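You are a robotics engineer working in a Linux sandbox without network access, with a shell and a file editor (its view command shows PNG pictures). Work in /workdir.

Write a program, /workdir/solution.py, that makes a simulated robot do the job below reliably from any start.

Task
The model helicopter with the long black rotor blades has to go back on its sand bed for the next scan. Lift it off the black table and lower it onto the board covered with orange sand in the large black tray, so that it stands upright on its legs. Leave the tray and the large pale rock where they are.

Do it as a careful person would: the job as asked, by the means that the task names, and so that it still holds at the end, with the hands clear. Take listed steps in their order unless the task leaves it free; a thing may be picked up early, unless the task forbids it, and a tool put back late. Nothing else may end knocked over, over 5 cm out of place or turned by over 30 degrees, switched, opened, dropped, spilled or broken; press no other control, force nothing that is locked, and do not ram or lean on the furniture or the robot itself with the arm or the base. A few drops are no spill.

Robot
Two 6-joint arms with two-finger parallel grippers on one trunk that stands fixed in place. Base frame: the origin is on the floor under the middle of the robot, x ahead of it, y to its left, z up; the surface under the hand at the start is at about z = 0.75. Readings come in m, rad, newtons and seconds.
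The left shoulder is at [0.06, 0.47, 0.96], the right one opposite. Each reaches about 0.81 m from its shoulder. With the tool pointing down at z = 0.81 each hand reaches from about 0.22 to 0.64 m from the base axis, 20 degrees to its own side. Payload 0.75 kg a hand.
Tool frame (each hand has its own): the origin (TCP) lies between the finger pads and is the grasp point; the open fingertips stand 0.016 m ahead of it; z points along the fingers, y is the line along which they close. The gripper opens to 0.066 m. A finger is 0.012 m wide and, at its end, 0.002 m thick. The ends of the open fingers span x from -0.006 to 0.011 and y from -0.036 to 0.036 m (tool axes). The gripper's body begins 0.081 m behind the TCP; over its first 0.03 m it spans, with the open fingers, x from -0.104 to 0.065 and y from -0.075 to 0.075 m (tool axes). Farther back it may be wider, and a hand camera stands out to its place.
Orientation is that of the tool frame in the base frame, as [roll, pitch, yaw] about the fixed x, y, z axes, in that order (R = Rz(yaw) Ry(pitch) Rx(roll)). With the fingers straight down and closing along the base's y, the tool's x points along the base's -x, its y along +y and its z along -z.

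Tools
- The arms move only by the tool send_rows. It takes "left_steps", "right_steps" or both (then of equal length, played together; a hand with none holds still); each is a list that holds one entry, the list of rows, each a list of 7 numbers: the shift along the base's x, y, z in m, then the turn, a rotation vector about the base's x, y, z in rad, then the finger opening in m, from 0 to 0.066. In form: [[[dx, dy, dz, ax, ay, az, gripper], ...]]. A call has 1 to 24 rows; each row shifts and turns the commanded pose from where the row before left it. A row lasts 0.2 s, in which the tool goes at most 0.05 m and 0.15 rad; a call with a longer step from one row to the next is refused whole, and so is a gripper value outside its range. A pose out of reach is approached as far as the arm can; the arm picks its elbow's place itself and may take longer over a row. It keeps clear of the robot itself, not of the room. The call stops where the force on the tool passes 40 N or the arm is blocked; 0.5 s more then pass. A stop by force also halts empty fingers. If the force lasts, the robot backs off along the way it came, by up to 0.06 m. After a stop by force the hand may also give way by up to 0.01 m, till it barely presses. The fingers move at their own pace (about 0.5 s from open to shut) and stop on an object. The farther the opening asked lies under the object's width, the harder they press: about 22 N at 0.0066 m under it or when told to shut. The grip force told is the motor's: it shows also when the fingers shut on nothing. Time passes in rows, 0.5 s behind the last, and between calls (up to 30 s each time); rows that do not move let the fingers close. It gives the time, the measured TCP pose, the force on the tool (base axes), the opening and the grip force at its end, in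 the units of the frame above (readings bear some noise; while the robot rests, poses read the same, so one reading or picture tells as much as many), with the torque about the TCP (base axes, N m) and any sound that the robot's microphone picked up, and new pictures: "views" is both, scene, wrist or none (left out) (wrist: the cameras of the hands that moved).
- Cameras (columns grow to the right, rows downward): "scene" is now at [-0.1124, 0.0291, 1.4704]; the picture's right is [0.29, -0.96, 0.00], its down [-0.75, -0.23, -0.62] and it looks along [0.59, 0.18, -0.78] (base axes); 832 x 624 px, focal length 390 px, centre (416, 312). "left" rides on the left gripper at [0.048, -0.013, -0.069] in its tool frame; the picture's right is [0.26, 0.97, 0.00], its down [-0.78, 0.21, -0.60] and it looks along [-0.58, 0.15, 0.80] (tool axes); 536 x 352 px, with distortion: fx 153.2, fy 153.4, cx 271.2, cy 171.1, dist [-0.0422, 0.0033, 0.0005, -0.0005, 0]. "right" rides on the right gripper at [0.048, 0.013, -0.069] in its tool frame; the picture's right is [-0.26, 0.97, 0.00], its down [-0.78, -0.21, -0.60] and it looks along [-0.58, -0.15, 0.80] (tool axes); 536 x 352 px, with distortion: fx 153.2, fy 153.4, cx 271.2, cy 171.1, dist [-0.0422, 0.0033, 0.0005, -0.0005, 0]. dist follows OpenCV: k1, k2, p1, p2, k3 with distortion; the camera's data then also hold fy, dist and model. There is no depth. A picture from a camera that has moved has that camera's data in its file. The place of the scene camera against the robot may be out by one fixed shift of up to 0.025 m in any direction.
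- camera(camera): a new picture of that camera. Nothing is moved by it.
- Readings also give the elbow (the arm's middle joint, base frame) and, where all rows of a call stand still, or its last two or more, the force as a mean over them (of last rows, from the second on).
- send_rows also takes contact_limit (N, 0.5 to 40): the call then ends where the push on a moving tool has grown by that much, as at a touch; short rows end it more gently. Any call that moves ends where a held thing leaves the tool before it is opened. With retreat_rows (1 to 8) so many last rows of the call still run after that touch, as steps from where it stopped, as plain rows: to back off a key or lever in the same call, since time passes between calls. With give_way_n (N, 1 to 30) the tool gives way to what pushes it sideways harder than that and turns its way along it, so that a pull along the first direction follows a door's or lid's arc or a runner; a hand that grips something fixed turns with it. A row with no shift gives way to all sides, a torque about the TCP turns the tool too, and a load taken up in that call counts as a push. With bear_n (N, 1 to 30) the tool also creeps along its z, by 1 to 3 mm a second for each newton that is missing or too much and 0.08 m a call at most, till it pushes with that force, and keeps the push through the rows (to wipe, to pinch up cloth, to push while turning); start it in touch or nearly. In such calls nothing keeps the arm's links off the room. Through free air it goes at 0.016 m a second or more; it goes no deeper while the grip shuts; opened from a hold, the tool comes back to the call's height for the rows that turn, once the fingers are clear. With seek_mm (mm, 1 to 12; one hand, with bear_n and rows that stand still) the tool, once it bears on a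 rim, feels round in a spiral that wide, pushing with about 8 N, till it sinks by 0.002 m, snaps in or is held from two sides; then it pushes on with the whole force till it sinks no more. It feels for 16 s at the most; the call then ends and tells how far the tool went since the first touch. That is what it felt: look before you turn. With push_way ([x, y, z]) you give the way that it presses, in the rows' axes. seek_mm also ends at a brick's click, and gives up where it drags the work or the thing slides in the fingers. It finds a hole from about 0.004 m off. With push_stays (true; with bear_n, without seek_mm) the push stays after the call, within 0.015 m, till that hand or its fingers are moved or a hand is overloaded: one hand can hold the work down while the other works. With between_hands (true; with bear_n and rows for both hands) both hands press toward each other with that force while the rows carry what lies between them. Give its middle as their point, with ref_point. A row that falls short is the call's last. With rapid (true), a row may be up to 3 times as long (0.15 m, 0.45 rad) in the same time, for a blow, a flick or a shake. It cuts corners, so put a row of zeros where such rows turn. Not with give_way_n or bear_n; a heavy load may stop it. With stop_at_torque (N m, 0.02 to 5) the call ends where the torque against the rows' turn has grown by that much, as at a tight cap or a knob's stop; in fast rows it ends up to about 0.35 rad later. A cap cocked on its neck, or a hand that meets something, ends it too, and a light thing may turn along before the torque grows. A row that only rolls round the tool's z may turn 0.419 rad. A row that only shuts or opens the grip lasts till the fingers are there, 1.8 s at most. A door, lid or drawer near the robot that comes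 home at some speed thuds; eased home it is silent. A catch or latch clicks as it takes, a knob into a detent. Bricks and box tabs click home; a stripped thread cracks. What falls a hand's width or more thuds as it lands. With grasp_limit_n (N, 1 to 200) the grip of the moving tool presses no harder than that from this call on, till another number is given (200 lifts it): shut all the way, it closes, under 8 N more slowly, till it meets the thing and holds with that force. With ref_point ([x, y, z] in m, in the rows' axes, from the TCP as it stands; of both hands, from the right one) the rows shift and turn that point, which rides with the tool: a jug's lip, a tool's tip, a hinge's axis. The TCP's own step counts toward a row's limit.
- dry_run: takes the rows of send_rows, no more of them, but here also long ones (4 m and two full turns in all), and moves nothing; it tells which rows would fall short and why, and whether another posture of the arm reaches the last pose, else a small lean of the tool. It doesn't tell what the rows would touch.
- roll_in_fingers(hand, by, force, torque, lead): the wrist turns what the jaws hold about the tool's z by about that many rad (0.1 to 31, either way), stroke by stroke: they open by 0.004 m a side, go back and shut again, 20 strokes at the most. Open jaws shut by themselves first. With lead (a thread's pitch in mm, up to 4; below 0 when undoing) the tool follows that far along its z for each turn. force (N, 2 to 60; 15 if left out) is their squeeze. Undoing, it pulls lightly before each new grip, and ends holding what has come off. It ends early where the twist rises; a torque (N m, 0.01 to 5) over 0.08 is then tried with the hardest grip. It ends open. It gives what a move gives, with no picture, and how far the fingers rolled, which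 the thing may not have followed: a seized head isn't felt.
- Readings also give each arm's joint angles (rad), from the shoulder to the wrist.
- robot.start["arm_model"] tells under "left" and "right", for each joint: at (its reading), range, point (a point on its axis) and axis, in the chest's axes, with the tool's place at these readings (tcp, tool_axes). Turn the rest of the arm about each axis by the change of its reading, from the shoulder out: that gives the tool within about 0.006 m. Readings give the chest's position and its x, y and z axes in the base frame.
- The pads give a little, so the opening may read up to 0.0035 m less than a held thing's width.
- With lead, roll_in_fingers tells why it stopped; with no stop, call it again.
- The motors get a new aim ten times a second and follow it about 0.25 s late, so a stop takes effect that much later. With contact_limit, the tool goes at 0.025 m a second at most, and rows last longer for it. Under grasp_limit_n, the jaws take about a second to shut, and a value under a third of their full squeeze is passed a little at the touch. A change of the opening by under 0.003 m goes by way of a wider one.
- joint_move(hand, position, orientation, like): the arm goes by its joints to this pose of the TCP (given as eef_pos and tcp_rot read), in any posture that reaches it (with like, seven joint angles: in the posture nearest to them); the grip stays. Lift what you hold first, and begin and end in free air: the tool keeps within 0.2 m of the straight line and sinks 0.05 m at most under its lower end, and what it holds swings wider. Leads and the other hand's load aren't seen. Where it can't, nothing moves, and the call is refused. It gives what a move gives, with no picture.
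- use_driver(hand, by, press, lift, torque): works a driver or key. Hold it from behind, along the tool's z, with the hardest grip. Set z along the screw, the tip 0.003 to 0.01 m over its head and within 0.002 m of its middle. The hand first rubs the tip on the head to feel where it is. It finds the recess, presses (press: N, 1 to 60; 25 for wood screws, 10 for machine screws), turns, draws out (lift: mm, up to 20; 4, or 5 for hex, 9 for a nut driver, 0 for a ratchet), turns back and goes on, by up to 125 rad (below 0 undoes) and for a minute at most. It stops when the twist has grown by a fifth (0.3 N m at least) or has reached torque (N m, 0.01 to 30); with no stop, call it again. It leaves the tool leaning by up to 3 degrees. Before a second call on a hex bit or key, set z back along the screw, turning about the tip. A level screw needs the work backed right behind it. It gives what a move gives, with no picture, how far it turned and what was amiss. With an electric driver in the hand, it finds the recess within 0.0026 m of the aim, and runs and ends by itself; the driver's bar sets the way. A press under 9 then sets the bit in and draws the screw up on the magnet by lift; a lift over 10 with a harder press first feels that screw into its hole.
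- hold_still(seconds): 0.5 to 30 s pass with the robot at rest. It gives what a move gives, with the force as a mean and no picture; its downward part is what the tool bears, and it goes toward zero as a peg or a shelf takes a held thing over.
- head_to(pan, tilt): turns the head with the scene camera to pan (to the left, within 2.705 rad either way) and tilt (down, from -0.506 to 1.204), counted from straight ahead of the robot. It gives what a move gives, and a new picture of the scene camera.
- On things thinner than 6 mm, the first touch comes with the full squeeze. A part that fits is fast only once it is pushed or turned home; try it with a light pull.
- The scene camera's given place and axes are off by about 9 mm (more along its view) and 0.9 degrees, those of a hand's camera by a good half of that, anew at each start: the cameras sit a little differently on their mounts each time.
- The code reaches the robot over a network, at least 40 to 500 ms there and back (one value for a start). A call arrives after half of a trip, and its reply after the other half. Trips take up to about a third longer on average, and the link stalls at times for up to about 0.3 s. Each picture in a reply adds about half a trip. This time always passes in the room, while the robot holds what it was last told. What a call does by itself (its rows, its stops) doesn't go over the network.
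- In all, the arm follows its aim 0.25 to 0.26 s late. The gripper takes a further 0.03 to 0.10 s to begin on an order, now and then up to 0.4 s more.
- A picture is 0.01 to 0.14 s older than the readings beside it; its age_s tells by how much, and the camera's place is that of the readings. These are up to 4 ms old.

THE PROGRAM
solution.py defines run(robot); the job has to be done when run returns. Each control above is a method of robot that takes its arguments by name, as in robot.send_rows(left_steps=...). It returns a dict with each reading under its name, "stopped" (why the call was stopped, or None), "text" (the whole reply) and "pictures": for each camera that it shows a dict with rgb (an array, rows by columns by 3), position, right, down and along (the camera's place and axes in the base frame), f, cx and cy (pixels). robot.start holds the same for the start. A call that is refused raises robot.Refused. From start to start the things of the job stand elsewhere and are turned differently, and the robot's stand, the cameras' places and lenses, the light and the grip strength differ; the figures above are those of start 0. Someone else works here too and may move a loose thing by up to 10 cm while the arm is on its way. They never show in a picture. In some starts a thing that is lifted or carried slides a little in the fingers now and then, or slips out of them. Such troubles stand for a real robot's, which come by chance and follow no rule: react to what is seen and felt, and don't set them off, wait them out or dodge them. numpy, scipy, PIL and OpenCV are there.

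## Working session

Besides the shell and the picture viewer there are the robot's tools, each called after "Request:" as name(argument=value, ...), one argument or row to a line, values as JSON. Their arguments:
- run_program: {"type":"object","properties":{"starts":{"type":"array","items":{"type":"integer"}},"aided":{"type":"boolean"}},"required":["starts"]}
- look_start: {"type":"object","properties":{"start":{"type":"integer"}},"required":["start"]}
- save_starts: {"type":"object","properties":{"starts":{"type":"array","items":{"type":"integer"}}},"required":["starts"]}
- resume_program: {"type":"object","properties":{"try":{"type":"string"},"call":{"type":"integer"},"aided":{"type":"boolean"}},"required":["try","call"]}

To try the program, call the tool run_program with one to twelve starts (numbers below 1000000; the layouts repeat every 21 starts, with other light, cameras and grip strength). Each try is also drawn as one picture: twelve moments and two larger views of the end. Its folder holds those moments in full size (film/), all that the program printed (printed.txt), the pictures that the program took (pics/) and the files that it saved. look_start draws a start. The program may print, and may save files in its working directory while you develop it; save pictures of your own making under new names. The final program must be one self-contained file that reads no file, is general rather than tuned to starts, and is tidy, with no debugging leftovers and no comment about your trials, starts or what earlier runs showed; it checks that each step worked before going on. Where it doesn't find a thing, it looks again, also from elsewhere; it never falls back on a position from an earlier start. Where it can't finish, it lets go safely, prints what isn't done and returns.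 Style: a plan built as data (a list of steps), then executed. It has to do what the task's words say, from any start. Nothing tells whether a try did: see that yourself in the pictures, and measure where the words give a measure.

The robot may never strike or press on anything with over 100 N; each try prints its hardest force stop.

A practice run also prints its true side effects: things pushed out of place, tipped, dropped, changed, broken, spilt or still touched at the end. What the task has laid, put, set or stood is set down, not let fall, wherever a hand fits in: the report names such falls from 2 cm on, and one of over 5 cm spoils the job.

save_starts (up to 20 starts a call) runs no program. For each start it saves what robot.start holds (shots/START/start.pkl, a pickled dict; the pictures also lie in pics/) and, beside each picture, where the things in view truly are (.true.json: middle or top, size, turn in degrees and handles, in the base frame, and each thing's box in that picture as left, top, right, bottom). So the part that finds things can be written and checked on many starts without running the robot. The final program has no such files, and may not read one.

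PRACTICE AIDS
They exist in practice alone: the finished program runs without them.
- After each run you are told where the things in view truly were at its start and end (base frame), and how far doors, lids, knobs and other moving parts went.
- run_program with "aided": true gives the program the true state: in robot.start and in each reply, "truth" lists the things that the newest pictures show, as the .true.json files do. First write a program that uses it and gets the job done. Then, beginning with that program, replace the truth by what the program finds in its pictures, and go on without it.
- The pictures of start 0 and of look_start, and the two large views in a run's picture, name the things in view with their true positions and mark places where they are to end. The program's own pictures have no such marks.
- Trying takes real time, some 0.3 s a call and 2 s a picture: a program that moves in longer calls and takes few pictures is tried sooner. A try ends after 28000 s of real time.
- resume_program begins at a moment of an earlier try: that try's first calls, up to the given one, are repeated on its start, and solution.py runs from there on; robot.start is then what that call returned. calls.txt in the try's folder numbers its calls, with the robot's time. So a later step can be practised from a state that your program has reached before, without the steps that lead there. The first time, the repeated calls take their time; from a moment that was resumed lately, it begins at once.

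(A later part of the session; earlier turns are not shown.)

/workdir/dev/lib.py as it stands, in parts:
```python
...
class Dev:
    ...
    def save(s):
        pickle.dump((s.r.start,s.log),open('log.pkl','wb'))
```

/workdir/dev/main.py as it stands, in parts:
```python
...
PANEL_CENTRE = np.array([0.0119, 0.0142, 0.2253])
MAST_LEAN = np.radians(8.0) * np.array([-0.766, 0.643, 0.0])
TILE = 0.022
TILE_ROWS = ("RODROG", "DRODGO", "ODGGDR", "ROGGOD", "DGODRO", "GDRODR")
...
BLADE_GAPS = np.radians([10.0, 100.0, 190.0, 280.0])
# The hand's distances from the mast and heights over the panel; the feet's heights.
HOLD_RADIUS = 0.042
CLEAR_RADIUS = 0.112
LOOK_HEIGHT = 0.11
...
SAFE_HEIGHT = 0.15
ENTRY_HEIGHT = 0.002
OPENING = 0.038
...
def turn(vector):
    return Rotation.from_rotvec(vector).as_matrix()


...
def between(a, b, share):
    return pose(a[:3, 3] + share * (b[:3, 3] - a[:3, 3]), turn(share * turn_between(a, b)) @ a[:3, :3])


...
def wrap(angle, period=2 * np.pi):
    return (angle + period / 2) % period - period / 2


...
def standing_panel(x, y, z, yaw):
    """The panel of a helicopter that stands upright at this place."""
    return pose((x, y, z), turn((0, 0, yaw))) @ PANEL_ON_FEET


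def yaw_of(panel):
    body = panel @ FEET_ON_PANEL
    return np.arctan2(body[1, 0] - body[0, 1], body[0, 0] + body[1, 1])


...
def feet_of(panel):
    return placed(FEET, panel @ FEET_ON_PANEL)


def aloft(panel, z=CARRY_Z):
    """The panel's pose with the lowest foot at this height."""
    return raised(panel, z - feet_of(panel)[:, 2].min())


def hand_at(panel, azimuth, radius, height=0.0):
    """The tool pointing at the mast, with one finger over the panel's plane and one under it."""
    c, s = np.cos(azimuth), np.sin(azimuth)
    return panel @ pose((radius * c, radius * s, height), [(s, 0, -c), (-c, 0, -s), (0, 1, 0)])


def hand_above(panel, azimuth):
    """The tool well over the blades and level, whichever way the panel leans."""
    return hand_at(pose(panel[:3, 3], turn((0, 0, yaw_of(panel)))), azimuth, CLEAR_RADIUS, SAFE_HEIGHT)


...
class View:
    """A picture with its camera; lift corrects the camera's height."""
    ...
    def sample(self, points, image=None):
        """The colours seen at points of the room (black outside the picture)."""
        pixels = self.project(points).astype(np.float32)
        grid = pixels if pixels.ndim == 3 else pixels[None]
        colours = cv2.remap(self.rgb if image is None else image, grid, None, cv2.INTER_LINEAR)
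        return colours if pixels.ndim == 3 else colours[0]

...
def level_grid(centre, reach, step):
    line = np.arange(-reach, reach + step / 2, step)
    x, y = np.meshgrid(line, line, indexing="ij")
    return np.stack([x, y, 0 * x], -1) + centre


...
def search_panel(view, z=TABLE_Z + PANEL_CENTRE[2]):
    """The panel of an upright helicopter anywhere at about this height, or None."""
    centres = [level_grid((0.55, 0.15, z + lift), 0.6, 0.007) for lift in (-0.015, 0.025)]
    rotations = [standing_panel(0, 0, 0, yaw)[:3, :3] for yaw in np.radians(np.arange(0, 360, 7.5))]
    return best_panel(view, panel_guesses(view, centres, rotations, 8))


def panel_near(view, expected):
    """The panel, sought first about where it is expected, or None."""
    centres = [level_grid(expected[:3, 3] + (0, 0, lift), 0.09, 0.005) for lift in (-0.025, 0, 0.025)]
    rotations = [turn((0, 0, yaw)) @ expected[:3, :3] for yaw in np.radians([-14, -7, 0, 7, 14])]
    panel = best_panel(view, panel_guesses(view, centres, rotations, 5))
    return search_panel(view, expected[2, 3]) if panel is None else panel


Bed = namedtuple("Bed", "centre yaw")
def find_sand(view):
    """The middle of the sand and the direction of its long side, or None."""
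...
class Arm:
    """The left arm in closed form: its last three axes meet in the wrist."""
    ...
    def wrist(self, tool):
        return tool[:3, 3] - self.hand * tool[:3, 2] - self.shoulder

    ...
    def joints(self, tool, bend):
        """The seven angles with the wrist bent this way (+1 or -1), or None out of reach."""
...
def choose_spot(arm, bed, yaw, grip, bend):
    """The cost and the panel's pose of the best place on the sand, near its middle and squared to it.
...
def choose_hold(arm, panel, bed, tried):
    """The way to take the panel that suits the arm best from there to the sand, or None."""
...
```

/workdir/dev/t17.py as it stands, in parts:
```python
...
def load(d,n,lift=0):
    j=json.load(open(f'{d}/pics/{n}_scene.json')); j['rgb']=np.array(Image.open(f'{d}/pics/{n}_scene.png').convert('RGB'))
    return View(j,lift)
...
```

```bash
cd /workdir; sed 's/^TILE = 0.022$/TILE = 0.0226/' dev/main.py > dev/main_t.py; cat > dev/t25.py <<'E'
import sys,pickle,glob; sys.path.insert(0,'dev')
import numpy as np, cv2
cv2.setNumThreads(1)
import main as A, main_t as B
from multiprocessing import Pool
def one(d):
    st,log=pickle.load(open(d+'/log.pkl','rb')); out=[]
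    pics=[(r['pictures']['scene'],r['truth']) for n,names,kw,r in log if names[0]=='find_helicopter' and 'scene' in r.get('pictures',{})]
    if len(pics)<2: return None
    board=[t for t in st['truth'] if t['name']=='sandy wooden board'][0]
    for N in (A,B):
        def get(k,lift):
            p,tr=pics[k]; h=[t for t in tr if t['name']=='model helicopter'][0]
            P=N.standing_panel(*h['centre'][:2],h['centre'][2]-0.119,np.radians(h['yaw']))
            v=N.View({**p,'rgb':cv2.imdecode(p['rgb'],1)},lift); return v,P,N.panel_near(v,P)
        v,P0,f0=get(0,0); lift=N.TABLE_Z+N.PANEL_CENTRE[2]-f0[2,3]
        v,P0,f0=get(0,lift); bed0=N.find_sand(v)
        v,P,f=get(-1,lift); bed=N.find_sand(v)
        e=N.feet_of(f).mean(0)-N.feet_of(P).mean(0)
        out+= [1e3*lift,*(1e3*(f0-P0)[:2,3]),*(1e3*(bed0.centre-board['top'][:2])),*(1e3*(e[:2]-(bed0.centre-board['top'][:2]))),1e3*e[2]]
    return out
ds=sorted(glob.glob('runs/00[789]_*')+glob.glob('runs/010_*')+glob.glob('runs/017_*'))
with Pool(2) as pl: R=np.array([x for x in pl.map(one,ds) if x],float)
np.set_printoptions(precision=1,suppress=True,linewidth=200)
print('lift, panel xy, bed xy, rel xy, z');print(R); print(R.mean(0)); print(R.std(0))
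E
export OMP_NUM_THREADS=1 OPENBLAS_NUM_THREADS=1; python dev/t25.py
```

```text
lift, panel xy, bed xy, rel xy, z
[[  0.2 -25.1   5.7 -11.8  16.3 -15.9   2.3   4.4  14.   -8.2  15.9   1.   14.  -11.6   2.9   5.1]
 [  0.3 -26.3 -16.2 -21.3  -3.6  -7.2 -12.1  -0.3  13.7  -9.7  -8.2  -9.   -5.6  -2.7  -2.   -0.4]
 [-17.7 -31.1  -5.5 -29.1   5.7   1.5 -16.7   1.2  -4.6 -16.5   2.9 -16.8   3.8   4.   -0.8   1.3]
 [ -0.2 -26.7 -16.3 -21.6  -2.6 -10.5   0.8  -1.6  13.7  -9.6  -8.1  -8.9  -6.3  -6.1   1.7  -0.7]
 [-36.6  -7.3  -6.4  -6.9   6.3 -10.    1.7  -4.6 -24.    6.7   1.8   5.6   3.9  -5.7   2.2  -3.9]
 [ 13.4   7.4   8.5  20.5  15.5 -18.3   3.4   4.1  27.4  22.3  16.3  34.   15.5 -13.7   1.7   4.9]
 [-17.5 -30.6  -5.2 -29.1   5.7 -10.9   1.6  -4.7  -4.4 -16.6   2.9 -16.8   3.8  -6.2   0.3  -4.2]
 [ -4.3 -35.7   6.2 -29.   16.  -13.5   3.9   0.3   9.6 -23.4  13.8 -15.5  13.   -9.6   3.7   1.2]
 [  1.5 -25.6 -21.  -21.1 -15.  -15.3   4.7  -1.1  15.6  -9.8 -14.1  -7.2 -17.4 -10.1   3.5  -0.2]
 [ -4.5 -14.9   6.4  -3.9  16.3 -15.    2.6  -0.1   8.5   3.1  14.2   7.2  13.5  -9.7   1.6   0.5]
 [-18.2 -13.3 -13.1   2.5  -0.5 -15.    3.1  -2.4  -5.3   4.5  -3.9  15.2  -2.7  -8.6   1.8  -2.6]
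 [-18.   -6.9  -1.9   6.4  10.6 -17.3   1.1   1.   -4.6   6.5   6.4  20.5   7.  -13.5   2.6   1.9]
 [ -1.  -41.3  -6.4 -29.    9.5 -13.6   0.4  -3.7  12.8 -27.2   2.8 -18.5   6.5  -6.4   1.4  -3.5]
 [  9.9 -13.8   5.7 -11.1  15.5  -9.7   3.9  -1.1  23.9   1.4  13.2   0.3  13.7  -5.9   3.    0.1]
 [ -6.6 -27.7 -22.6 -11.9 -14.9 -20.7   2.3   4.2   6.8 -14.  -15.6   0.3 -17.9 -13.9   2.3   5.4]
 [ -9.  -22.3 -25.  -10.7 -17.9 -16.8   5.1   2.9   4.6  -5.  -18.3   2.2 -21.7 -12.5   3.9   3.8]
 [ -2.   -8.1 -34.1  -6.7 -23.6 -13.9  -0.2   0.6  11.3   5.7 -26.5   6.3 -26.4  -9.6  -1.1   1. ]]
[ -6.5 -20.5  -8.3 -12.6   2.3 -13.1   0.5  -0.1   7.   -5.3  -0.2  -0.   -0.2  -8.3   1.7   0.6]
[11.7 12.1 12.4 13.6 12.9  5.   5.7  2.8 12.1 12.3 12.8 13.9 13.2  4.4  1.7  3. ]
```

```bash
cd /workdir; cat > dev/t26.py <<'E'
import sys,pickle,glob; sys.path.insert(0,'dev')
import numpy as np, cv2
cv2.setNumThreads(1)
import main as A, main_t as B
from scipy.spatial.transform import Rotation
from multiprocessing import Pool
def one(d):
    st,log=pickle.load(open(d+'/log.pkl','rb')); out=[]
    for i,(n,names,kw,r) in enumerate(log,1):
        p=r.get('pictures',{}).get('left'); h=[t for t in r.get('truth',[]) if t['name']=='model helicopter']
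        if p is None or not h: continue
        h=h[0]; P=A.standing_panel(*h['centre'][:2],h['centre'][2]-0.119,np.radians(h['yaw']))
        v=A.View({**p,'rgb':cv2.imdecode(p['rgb'],1)[:120]}); a,b=A.panel_near(v,P),B.panel_near(v,P)
        if a is None or b is None: continue
        R=Rotation.from_euler('xyz',log[i-2][3]['left_tcp_rot']).as_matrix()
        out.append([*(1e3*(b-a)[:3,3]@R)])
    # sand size and bias
    p=[r['pictures']['scene'] for n,names,kw,r in log if names[0]=='find_helicopter' and 'scene' in r.get('pictures',{})][0]
    return out
ds=sorted(glob.glob('runs/010_*'))
with Pool(2) as pl: R=np.array(sum(pl.map(one,ds),[]),float)
print('new-old in tool axes',R.mean(0).round(1),R.std(0).round(1))
# rectified sand edges with the true board drawn
from PIL import Image
ims=[]
for d in ds[:4]:
    st,log=pickle.load(open(d+'/log.pkl','rb'))
    p,tr=[(r['pictures']['scene'],r['truth']) for n,names,kw,r in log if names[0]=='find_helicopter' and 'scene' in r.get('pictures',{})][0]
    v=B.View({**p,'rgb':cv2.imdecode(p['rgb'],1)}); f=B.search_panel(v)
    h=[t for t in tr if t['name']=='model helicopter'][0]; P=A.standing_panel(*h['centre'][:2],h['centre'][2]-0.119,np.radians(h['yaw']))
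    v.position-= (f-P)[:3,3]
    b=[t for t in tr if t['name']=='sandy wooden board'][0]; bed=B.find_sand(v); print(d,(1e3*(bed.centre-b['top'][:2])).round(1))
    g=B.level_grid((*b['top'][:2],B.SAND_Z),0.28,0.0015); im=v.sample(g).astype(np.uint8).copy()
    c=np.array([(1,1,0),(1,-1,0),(-1,-1,0),(-1,1,0)])*(0.235,0.172,0)@B.turn((0,0,np.radians(b['yaw']))).T
    cv2.polylines(im,[((c[:,1::-1]+0.28)/0.0015).astype(np.int32)],True,(0,255,0)); ims.append(im[::-1,::-1])
Image.fromarray(np.hstack(ims)).save('pics/t26.png')
E
export OMP_NUM_THREADS=1 OPENBLAS_NUM_THREADS=1; python dev/t26.py
```

```text
new-old in tool axes [-1.9 -2.5  4.9] [0.5 0.2 0.5]
runs/010_start105 [ 7.  -0.5]
runs/010_start212 [ 2.4 -3.6]
runs/010_start319 [ 6. -1.]
runs/010_start426 [10.4  1. ]
```

View /workdir/pics/t26.png

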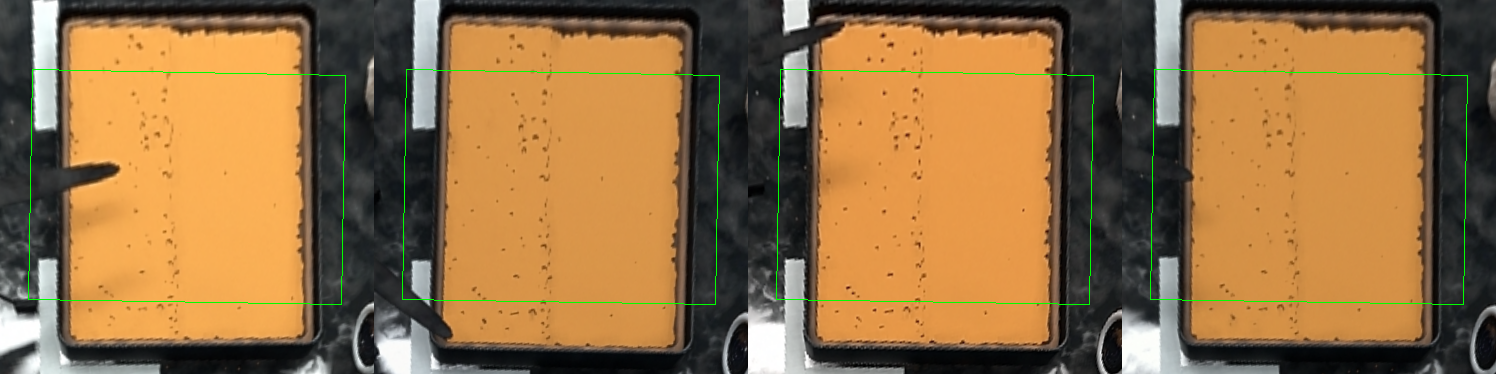

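```bash
cd /workdir; sed -i 's/^TILE = 0.022$/TILE = 0.0226/; s/^HOLD_RADIUS = 0.042$/HOLD_RADIUS = 0.046/; s/^CLEAR_RADIUS = 0.112$/CLEAR_RADIUS = 0.116/; s/^ENTRY_HEIGHT = 0.002$/ENTRY_HEIGHT = 0.004/' dev/main.py; diff dev/main.py dev/main_t.py; cat dev/t6.py dev/t9.py; export OMP_NUM_THREADS=1 OPENBLAS_NUM_THREADS=1; python dev/t6.py; python dev/t9.py | tail -12
```

```text
30,31c30,31
< HOLD_RADIUS = 0.046
< CLEAR_RADIUS = 0.116
---
> HOLD_RADIUS = 0.042
> CLEAR_RADIUS = 0.112
35c35
< ENTRY_HEIGHT = 0.004
---
> ENTRY_HEIGHT = 0.002
import sys,time; sys.path.insert(0,'dev')
from main import *
import pickle,json,os
np.set_printoptions(precision=3,suppress=True,linewidth=170)
st=pickle.load(open('shots/0/start.pkl','rb')); A=Arm(st)
q=np.array([.3,.2,0,1.1,-1,-.6,.4]); print(A.joints(A.tool(q),-1))
for s in sorted(int(x) for x in os.listdir('shots') if os.path.exists(f'shots/{x}/start.pkl')):
    T={t['name']:t for c in ('left','right','scene') for t in json.load(open(f'shots/{s}/pics/000_{c}.true.json'))['things']}
    h=T['model helicopter']; P=standing_panel(*h['centre'][:2],0.75,np.radians(h['yaw']))
    B=Bed(np.array(T['sandy wooden board']['top'][:2]),np.radians(-1))
    t=time.time(); H=choose_hold(A,P,B,[]); t2=time.time()-t
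    g=hand_at(np.eye(4),H.azimuth,HOLD_RADIUS); c,S=choose_spot(A,B,yaw_of(P)+H.swing,g,H.bend)
    print(s,'%.1f'%t2,'entry',round(np.degrees(H.entry)),'az',round(np.degrees(H.azimuth)),'base',round(np.degrees(wrap(H.azimuth+yaw_of(P)))),H.bend,'swing',round(np.degrees(H.swing)),'off',feet_of(S).mean(0)[:2]-B.centre,'skew',round(np.degrees(wrap(yaw_of(S)-B.yaw,np.pi/2))),'d %.3f'%np.linalg.norm(A.wrist(S@g)),'rho %.3f'%np.hypot(*A.wrist(hand_at(P,H.entry,CLEAR_RADIUS))[:2]),A.joints(hand_at(P,H.entry,CLEAR_RADIUS),H.bend))
import sys,time; sys.path.insert(0,'dev')
from main import *
import pickle,json,os
from multiprocessing import Pool
st=pickle.load(open('shots/0/start.pkl','rb')); A=Arm(st)
L=[]
for s in sorted(int(x) for x in os.listdir('shots') if os.path.exists(f'shots/{x}/start.pkl')):
    T={t['name']:t for c in ('left','right','scene') for t in json.load(open(f'shots/{s}/pics/000_{c}.true.json'))['things']}
    L.append((s,T['model helicopter'],T['sandy wooden board']['top'][:2]))
def f(i):
    r=np.random.default_rng(i); s,h,b=L[i%len(L)]; a=r.uniform(0,6.28); d=r.uniform(0.03,0.11)
    xy=np.array(h['centre'][:2])+d*np.array([np.cos(a),np.sin(a)]); yaw=h['yaw']+r.uniform(-20,20)
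    P=standing_panel(*xy,0.75,np.radians(yaw)); B=Bed(np.array(b)+r.normal(0,.012,2),np.radians(-1))
    H=choose_hold(A,P,B,[])
    if H is None: return (s,xy.round(2),round(yaw),None)
    g=hand_at(np.eye(4),H.azimuth,HOLD_RADIUS); c,S=choose_spot(A,B,yaw_of(P)+H.swing,g,H.bend)
    return (s,xy.round(2),round(yaw),(feet_of(S).mean(0)[0]-B.centre[0]).round(3))
with Pool(4) as p: R=p.map(f,range(340))
print([r for r in R if r[3] is None]); import collections; print(collections.Counter(r[3] for r in R))
[ 0.3  0.2  0.   1.1 -1.  -0.6  0.4]
0 0.1 entry 0 az -5 base -137 1 swing -49 off [-0.03   0.011] skew -3 d 0.569 rho 0.424 [ 1.306  0.62   0.     1.787 -1.188  2.01   0.789]
2 0.6 entry 280 az 295 base -154 -1 swing -92 off [-0.015  0.   ] skew 0 d 0.551 rho 0.269 [ 1.044  0.128  0.     2.407  1.347 -1.311 -2.27 ]
4 0.4 entry 190 az 205 base 173 -1 swing -59 off [-0.015  0.01 ] skew 0 d 0.563 rho 0.208 [ 0.274 -0.041  0.     2.618 -0.146 -0.904 -1.403]
5 0.1 entry 10 az 10 base 126 1 swing -27 off [0. 0.] skew 0 d 0.543 rho 0.296 [-0.446  0.394  0.     2.317  1.777  1.594  1.904]
6 0.3 entry 190 az 205 base 137 -1 swing -23 off [0. 0.] skew 0 d 0.547 rho 0.365 [-0.462  0.336  0.     2.033 -1.58  -1.43  -0.702]
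7 0.3 entry 0 az -5 base -116 1 swing -70 off [ 0. -0.] skew 0 d 0.557 rho 0.521 [ 0.813  0.87   0.     1.268 -1.402  1.99   0.475]
8 0.4 entry 95 az 85 base -153 1 swing -33 off [0.   0.01] skew -3 d 0.559 rho 0.346 [ 1.342  0.472  0.     2.121 -1.256  1.871  1.149]
9 0.3 entry 10 az 20 base 127 1 swing -18 off [0. 0.] skew 0 d 0.556 rho 0.348 [-0.417  0.483  0.     2.114  1.669  1.637  2.026]
10 0.4 entry 190 az 210 base 126 1 swing -7 off [0. 0.] skew 0 d 0.507 rho 0.360 [-0.573  0.324  0.     2.053  1.28   1.696  2.391]
11 0.3 entry 280 az 290 base 110 1 swing -1 off [ 0. -0.] skew 0 d 0.545 rho 0.388 [-0.348  0.405  0.     1.936  1.389  1.628  2.251]
12 0.2 entry 280 az 280 base 101 1 swing -2 off [0. 0.] skew 0 d 0.523 rho 0.363 [-0.358  0.345  0.     2.043  1.392  1.615  2.206]
13 0.1 entry 290 az 285 base 82 1 swing 22 off [ 0. -0.] skew 0 d 0.518 rho 0.374 [-0.534  0.386  0.     2.001  1.078  1.902  2.1  ]
14 0.1 entry 110 az 105 base 86 1 swing 18 off [0. 0.] skew 0 d 0.547 rho 0.381 [-0.392  0.514  0.     1.978  1.313  1.848  2.319]
15 0.1 entry 10 az 10 base 142 -1 swing -43 off [0. 0.] skew 0 d 0.543 rho 0.239 [-0.249  0.311  0.     2.523 -0.913 -1.489 -1.418]
17 0.3 entry 280 az 280 base 94 1 swing 5 off [ 0. -0.] skew 0 d 0.533 rho 0.378 [-0.478  0.38   0.     1.981  1.214  1.784  2.187]
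18 0.2 entry 280 az 280 base 104 1 swing -5 off [ 0. -0.] skew 0 d 0.533 rho 0.327 [-0.428  0.263  0.     2.186  1.376  1.615  2.144]
19 0.4 entry 180 az 190 base 138 -1 swing -39 off [-0.015  0.01 ] skew 3 d 0.557 rho 0.214 [-0.494 -0.004  0.     2.602 -1.476 -1.409 -0.921]
[(19, array([0.35, 0.35]), -36, None), (0, array([0.28, 0.32]), -125, None), (13, array([0.35, 0.36]), 149, None), (0, array([0.3 , 0.36]), -114, None), (19, array([0.35, 0.35]), -42, None), (0, array([0.33, 0.34]), -126, None), (17, array([0.35, 0.38]), 157, None), (0, array([0.36, 0.41]), -113, None), (13, array([0.32, 0.38]), 139, None)]
Counter({np.float64(0.0): 260, np.float64(-0.015): 62, None: 9, np.float64(-0.03): 7, np.float64(-0.045): 2})
```

```bash
cd /workdir; cat > dev/t27.py <<'E'
import sys; sys.path.insert(0,'dev')
from main import *
import pickle,json
np.set_printoptions(precision=2,suppress=True,linewidth=170)
st=pickle.load(open('shots/0/start.pkl','rb')); A=Arm(st); print(A.limits.T, A.upper,A.fore,A.hand,A.shoulder)
def why(path,bend):
    last=None
    for k,tool in enumerate(path):
        j=A.joints(tool,bend)
        if j is None: return f'{k}:far'
        if last is not None and abs(j-last).max()>1.2: return f'{k}:jump'
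        w=A.wrist(tool)
        room=np.r_[np.delete(np.minimum(j-A.limits[:,0],A.limits[:,1]-j),2)/0.3,(abs(j[5])-0.1)/0.3,(np.hypot(*w[:2])-0.13)/0.1,(A.upper+A.fore-0.015-np.linalg.norm(w))/0.028]
        if room.min()<=0.1: return f"{k}:{['j0','j1','j3','j4','j5','j6','sing','rho','stretch'][room.argmin()]} {room.min():.2f}"
        last=j
    return 'ok'
for s,xy,yaw in [(19,(0.35,0.35),-36),(0,(0.28,0.32),-125),(13,(0.35,0.36),149),(0,(0.3,0.36),-114),(17,(0.35,0.38),157),(0,(0.36,0.41),-113)]:
    T={t['name']:t for c in ('left','right','scene') for t in json.load(open(f'shots/{s}/pics/000_{c}.true.json'))['things']}
    B=Bed(np.array(T['sandy wooden board']['top'][:2]),np.radians(-1)); P=standing_panel(*xy,0.75,np.radians(yaw)); print(s,xy,yaw,B.centre,choose_hold(A,P,B,[]))
    for m in BLADE_GAPS:
        for bend in(-1,1):
            w=[why([hand_above(P,e)]+[hand_at(P,e,CLEAR_RADIUS,z) for z in(LOOK_HEIGHT,0.05,0)],bend) for e in m+np.radians([-10,0,10])]
            if 'ok' in w or 1:
                g=hand_at(np.eye(4),m,HOLD_RADIUS); rs=[]
                if 'ok' in w:
                  for sw in np.radians([0,-90,90,180,-180])+wrap(B.yaw-yaw_of(P),np.pi/2):
                    c,S=choose_spot(A,B,yaw_of(P)+sw,g,bend)
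                    if S is not None: rs.append((round(np.degrees(sw)),why([between(aloft(P),aloft(S),x)@g for x in np.linspace(0,1,10)],bend)))
                print('   base',round(np.degrees(wrap(m+yaw_of(P)))),bend,w,rs)
E
python dev/t27.py
```

```text
[[-3.05 -1.82  0.    0.03 -3.05 -1.83 -3.05]
 [ 3.05  1.22  0.    3.11  3.05  2.2   3.05]] 0.3058952108157302 0.29995061260147476 0.19981063535257582 [0.06 0.47 0.96]
19 (0.35, 0.35) -36 [ 0.56 -0.09] Hold(entry=np.float64(4.71238898038469), azimuth=np.float64(4.625122517784973), bend=1, swing=np.float64(-0.9599310885968813))
   base -26 -1 ['0:far', '0:far', '0:far'] []
   base -26 1 ['0:far', '0:far', '0:far'] []
   base 64 -1 ['0:j5 -2.08', '0:j5 -1.73', '0:j5 -1.38'] []
   base 64 1 ['0:j5 -0.86', '0:j5 -0.50', '0:j5 -0.16'] []
   base 154 -1 ['0:rho -0.42', '0:rho -0.97', '0:rho -1.01'] []
   base 154 1 ['0:rho -0.42', '0:rho -0.97', '0:rho -1.01'] []
   base -116 -1 ['0:j5 -1.02', '0:j5 -1.35', '0:j5 -1.70'] []
   base -116 1 ['ok', '0:j5 -0.13', '0:j5 -0.47'] [(215, '7:j4 0.01'), (-145, '7:j4 0.01')]
0 (0.28, 0.32) -125 [ 0.56 -0.09] None
   base -115 -1 ['0:j5 -1.76', '0:j5 -2.07', '0:j5 -2.39'] []
   base -115 1 ['0:j5 -0.54', '0:j5 -0.85', '0:j5 -1.17'] []
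   base -25 -1 ['0:far', '0:far', '0:far'] []
   base -25 1 ['0:far', '0:far', '0:far'] []
   base 65 -1 ['0:j5 -1.66', '0:j5 -1.38', '0:j5 -1.13'] []
   base 65 1 ['0:j5 -0.44', '0:j5 -0.16', '0:j5 0.09'] []
   base 155 -1 ['0:j5 -3.56', '0:j5 -1.18', '0:j5 -0.67'] []
   base 155 1 ['0:j5 -2.34', '0:rho -0.60', '0:rho -0.12'] []
13 (0.35, 0.36) 149 [ 0.56 -0.04] None
   base 159 -1 ['0:rho -0.83', '0:j5 -2.68', '0:rho -0.63'] []
   base 159 1 ['0:rho -0.83', '0:j5 -1.46', '0:rho -0.63'] []
   base -111 -1 ['0:j5 -1.41', '0:j5 -1.72', '0:j5 -2.04'] []
   base -111 1 ['0:j5 -0.19', '0:j5 -0.49', '0:j5 -0.82'] []
   base -21 -1 ['0:far', '0:far', '0:far'] []
   base -21 1 ['0:far', '0:far', '0:far'] []
   base 69 -1 ['0:j5 -1.90', '0:j5 -1.59', '0:j5 -1.29'] []
   base 69 1 ['0:j5 -0.68', '0:j5 -0.37', '0:j5 -0.07'] []
0 (0.3, 0.36) -114 [ 0.56 -0.09] Hold(entry=np.float64(3.490658503988659), azimuth=np.float64(3.6651914291880923), bend=1, swing=np.float64(0.4014257279586957))
   base -104 -1 ['0:j5 -1.81', '0:j5 -2.11', '0:j5 -2.43'] []
   base -104 1 ['0:j5 -0.58', '0:j5 -0.89', '0:j5 -1.21'] []
   base -14 -1 ['0:far', '0:far', '0:j5 -3.35'] []
   base -14 1 ['0:far', '0:far', '0:j5 -2.13'] []
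   base 76 -1 ['0:j5 -1.63', '0:j5 -1.36', '0:j5 -1.11'] []
   base 76 1 ['0:j5 -0.41', '0:j5 -0.14', 'ok'] [(23, 'ok')]
   base 166 -1 ['0:j5 -3.12', '0:j5 -1.15', '0:j5 -0.70'] []
   base 166 1 ['0:j5 -1.89', '0:rho -0.53', '0:rho -0.06'] []
17 (0.35, 0.38) 157 [ 0.56 -0.04] None
   base 167 -1 ['0:j5 -2.46', '0:j5 -1.36', '0:j5 -0.49'] []
   base 167 1 ['0:j5 -1.24', '0:rho -0.86', '0:rho -0.38'] []
   base -103 -1 ['0:j5 -1.57', '0:j5 -1.88', '0:j5 -2.21'] []
   base -103 1 ['0:j5 -0.35', '0:j5 -0.66', '0:j5 -0.99'] []
   base -13 -1 ['0:far', '0:far', '0:far'] []
   base -13 1 ['0:far', '0:far', '0:far'] []
   base 77 -1 ['0:j5 -1.77', '0:j5 -1.47', '0:j5 -1.19'] []
   base 77 1 ['0:j5 -0.55', '0:j5 -0.25', '0:j5 0.03'] []
0 (0.36, 0.41) -113 [ 0.56 -0.09] None
   base -103 -1 ['0:j5 -1.28', '0:j5 -1.60', '0:j5 -1.95'] []
   base -103 1 ['0:j5 -0.05', '0:j5 -0.38', '0:j5 -0.73'] []
   base -13 -1 ['0:far', '0:far', '0:far'] []
   base -13 1 ['0:far', '0:far', '0:far'] []
   base 77 -1 ['0:j5 -1.88', '0:j5 -1.54', '0:j5 -1.22'] []
   base 77 1 ['0:j5 -0.66', '0:j5 -0.32', '0:j5 0.01'] []
   base 167 -1 ['0:rho -0.80', '0:rho -1.25', '0:rho -0.70'] []
   base 167 1 ['0:rho -0.80', '0:rho -1.25', '0:rho -0.70'] []
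```

```bash
cd /workdir; cp dev/main.py solution.py; md5sum solution.py; awk 'length>120' solution.py
```

```text
1ee0bc15248f6bc43f1aee2740b15d80  solution.py
```

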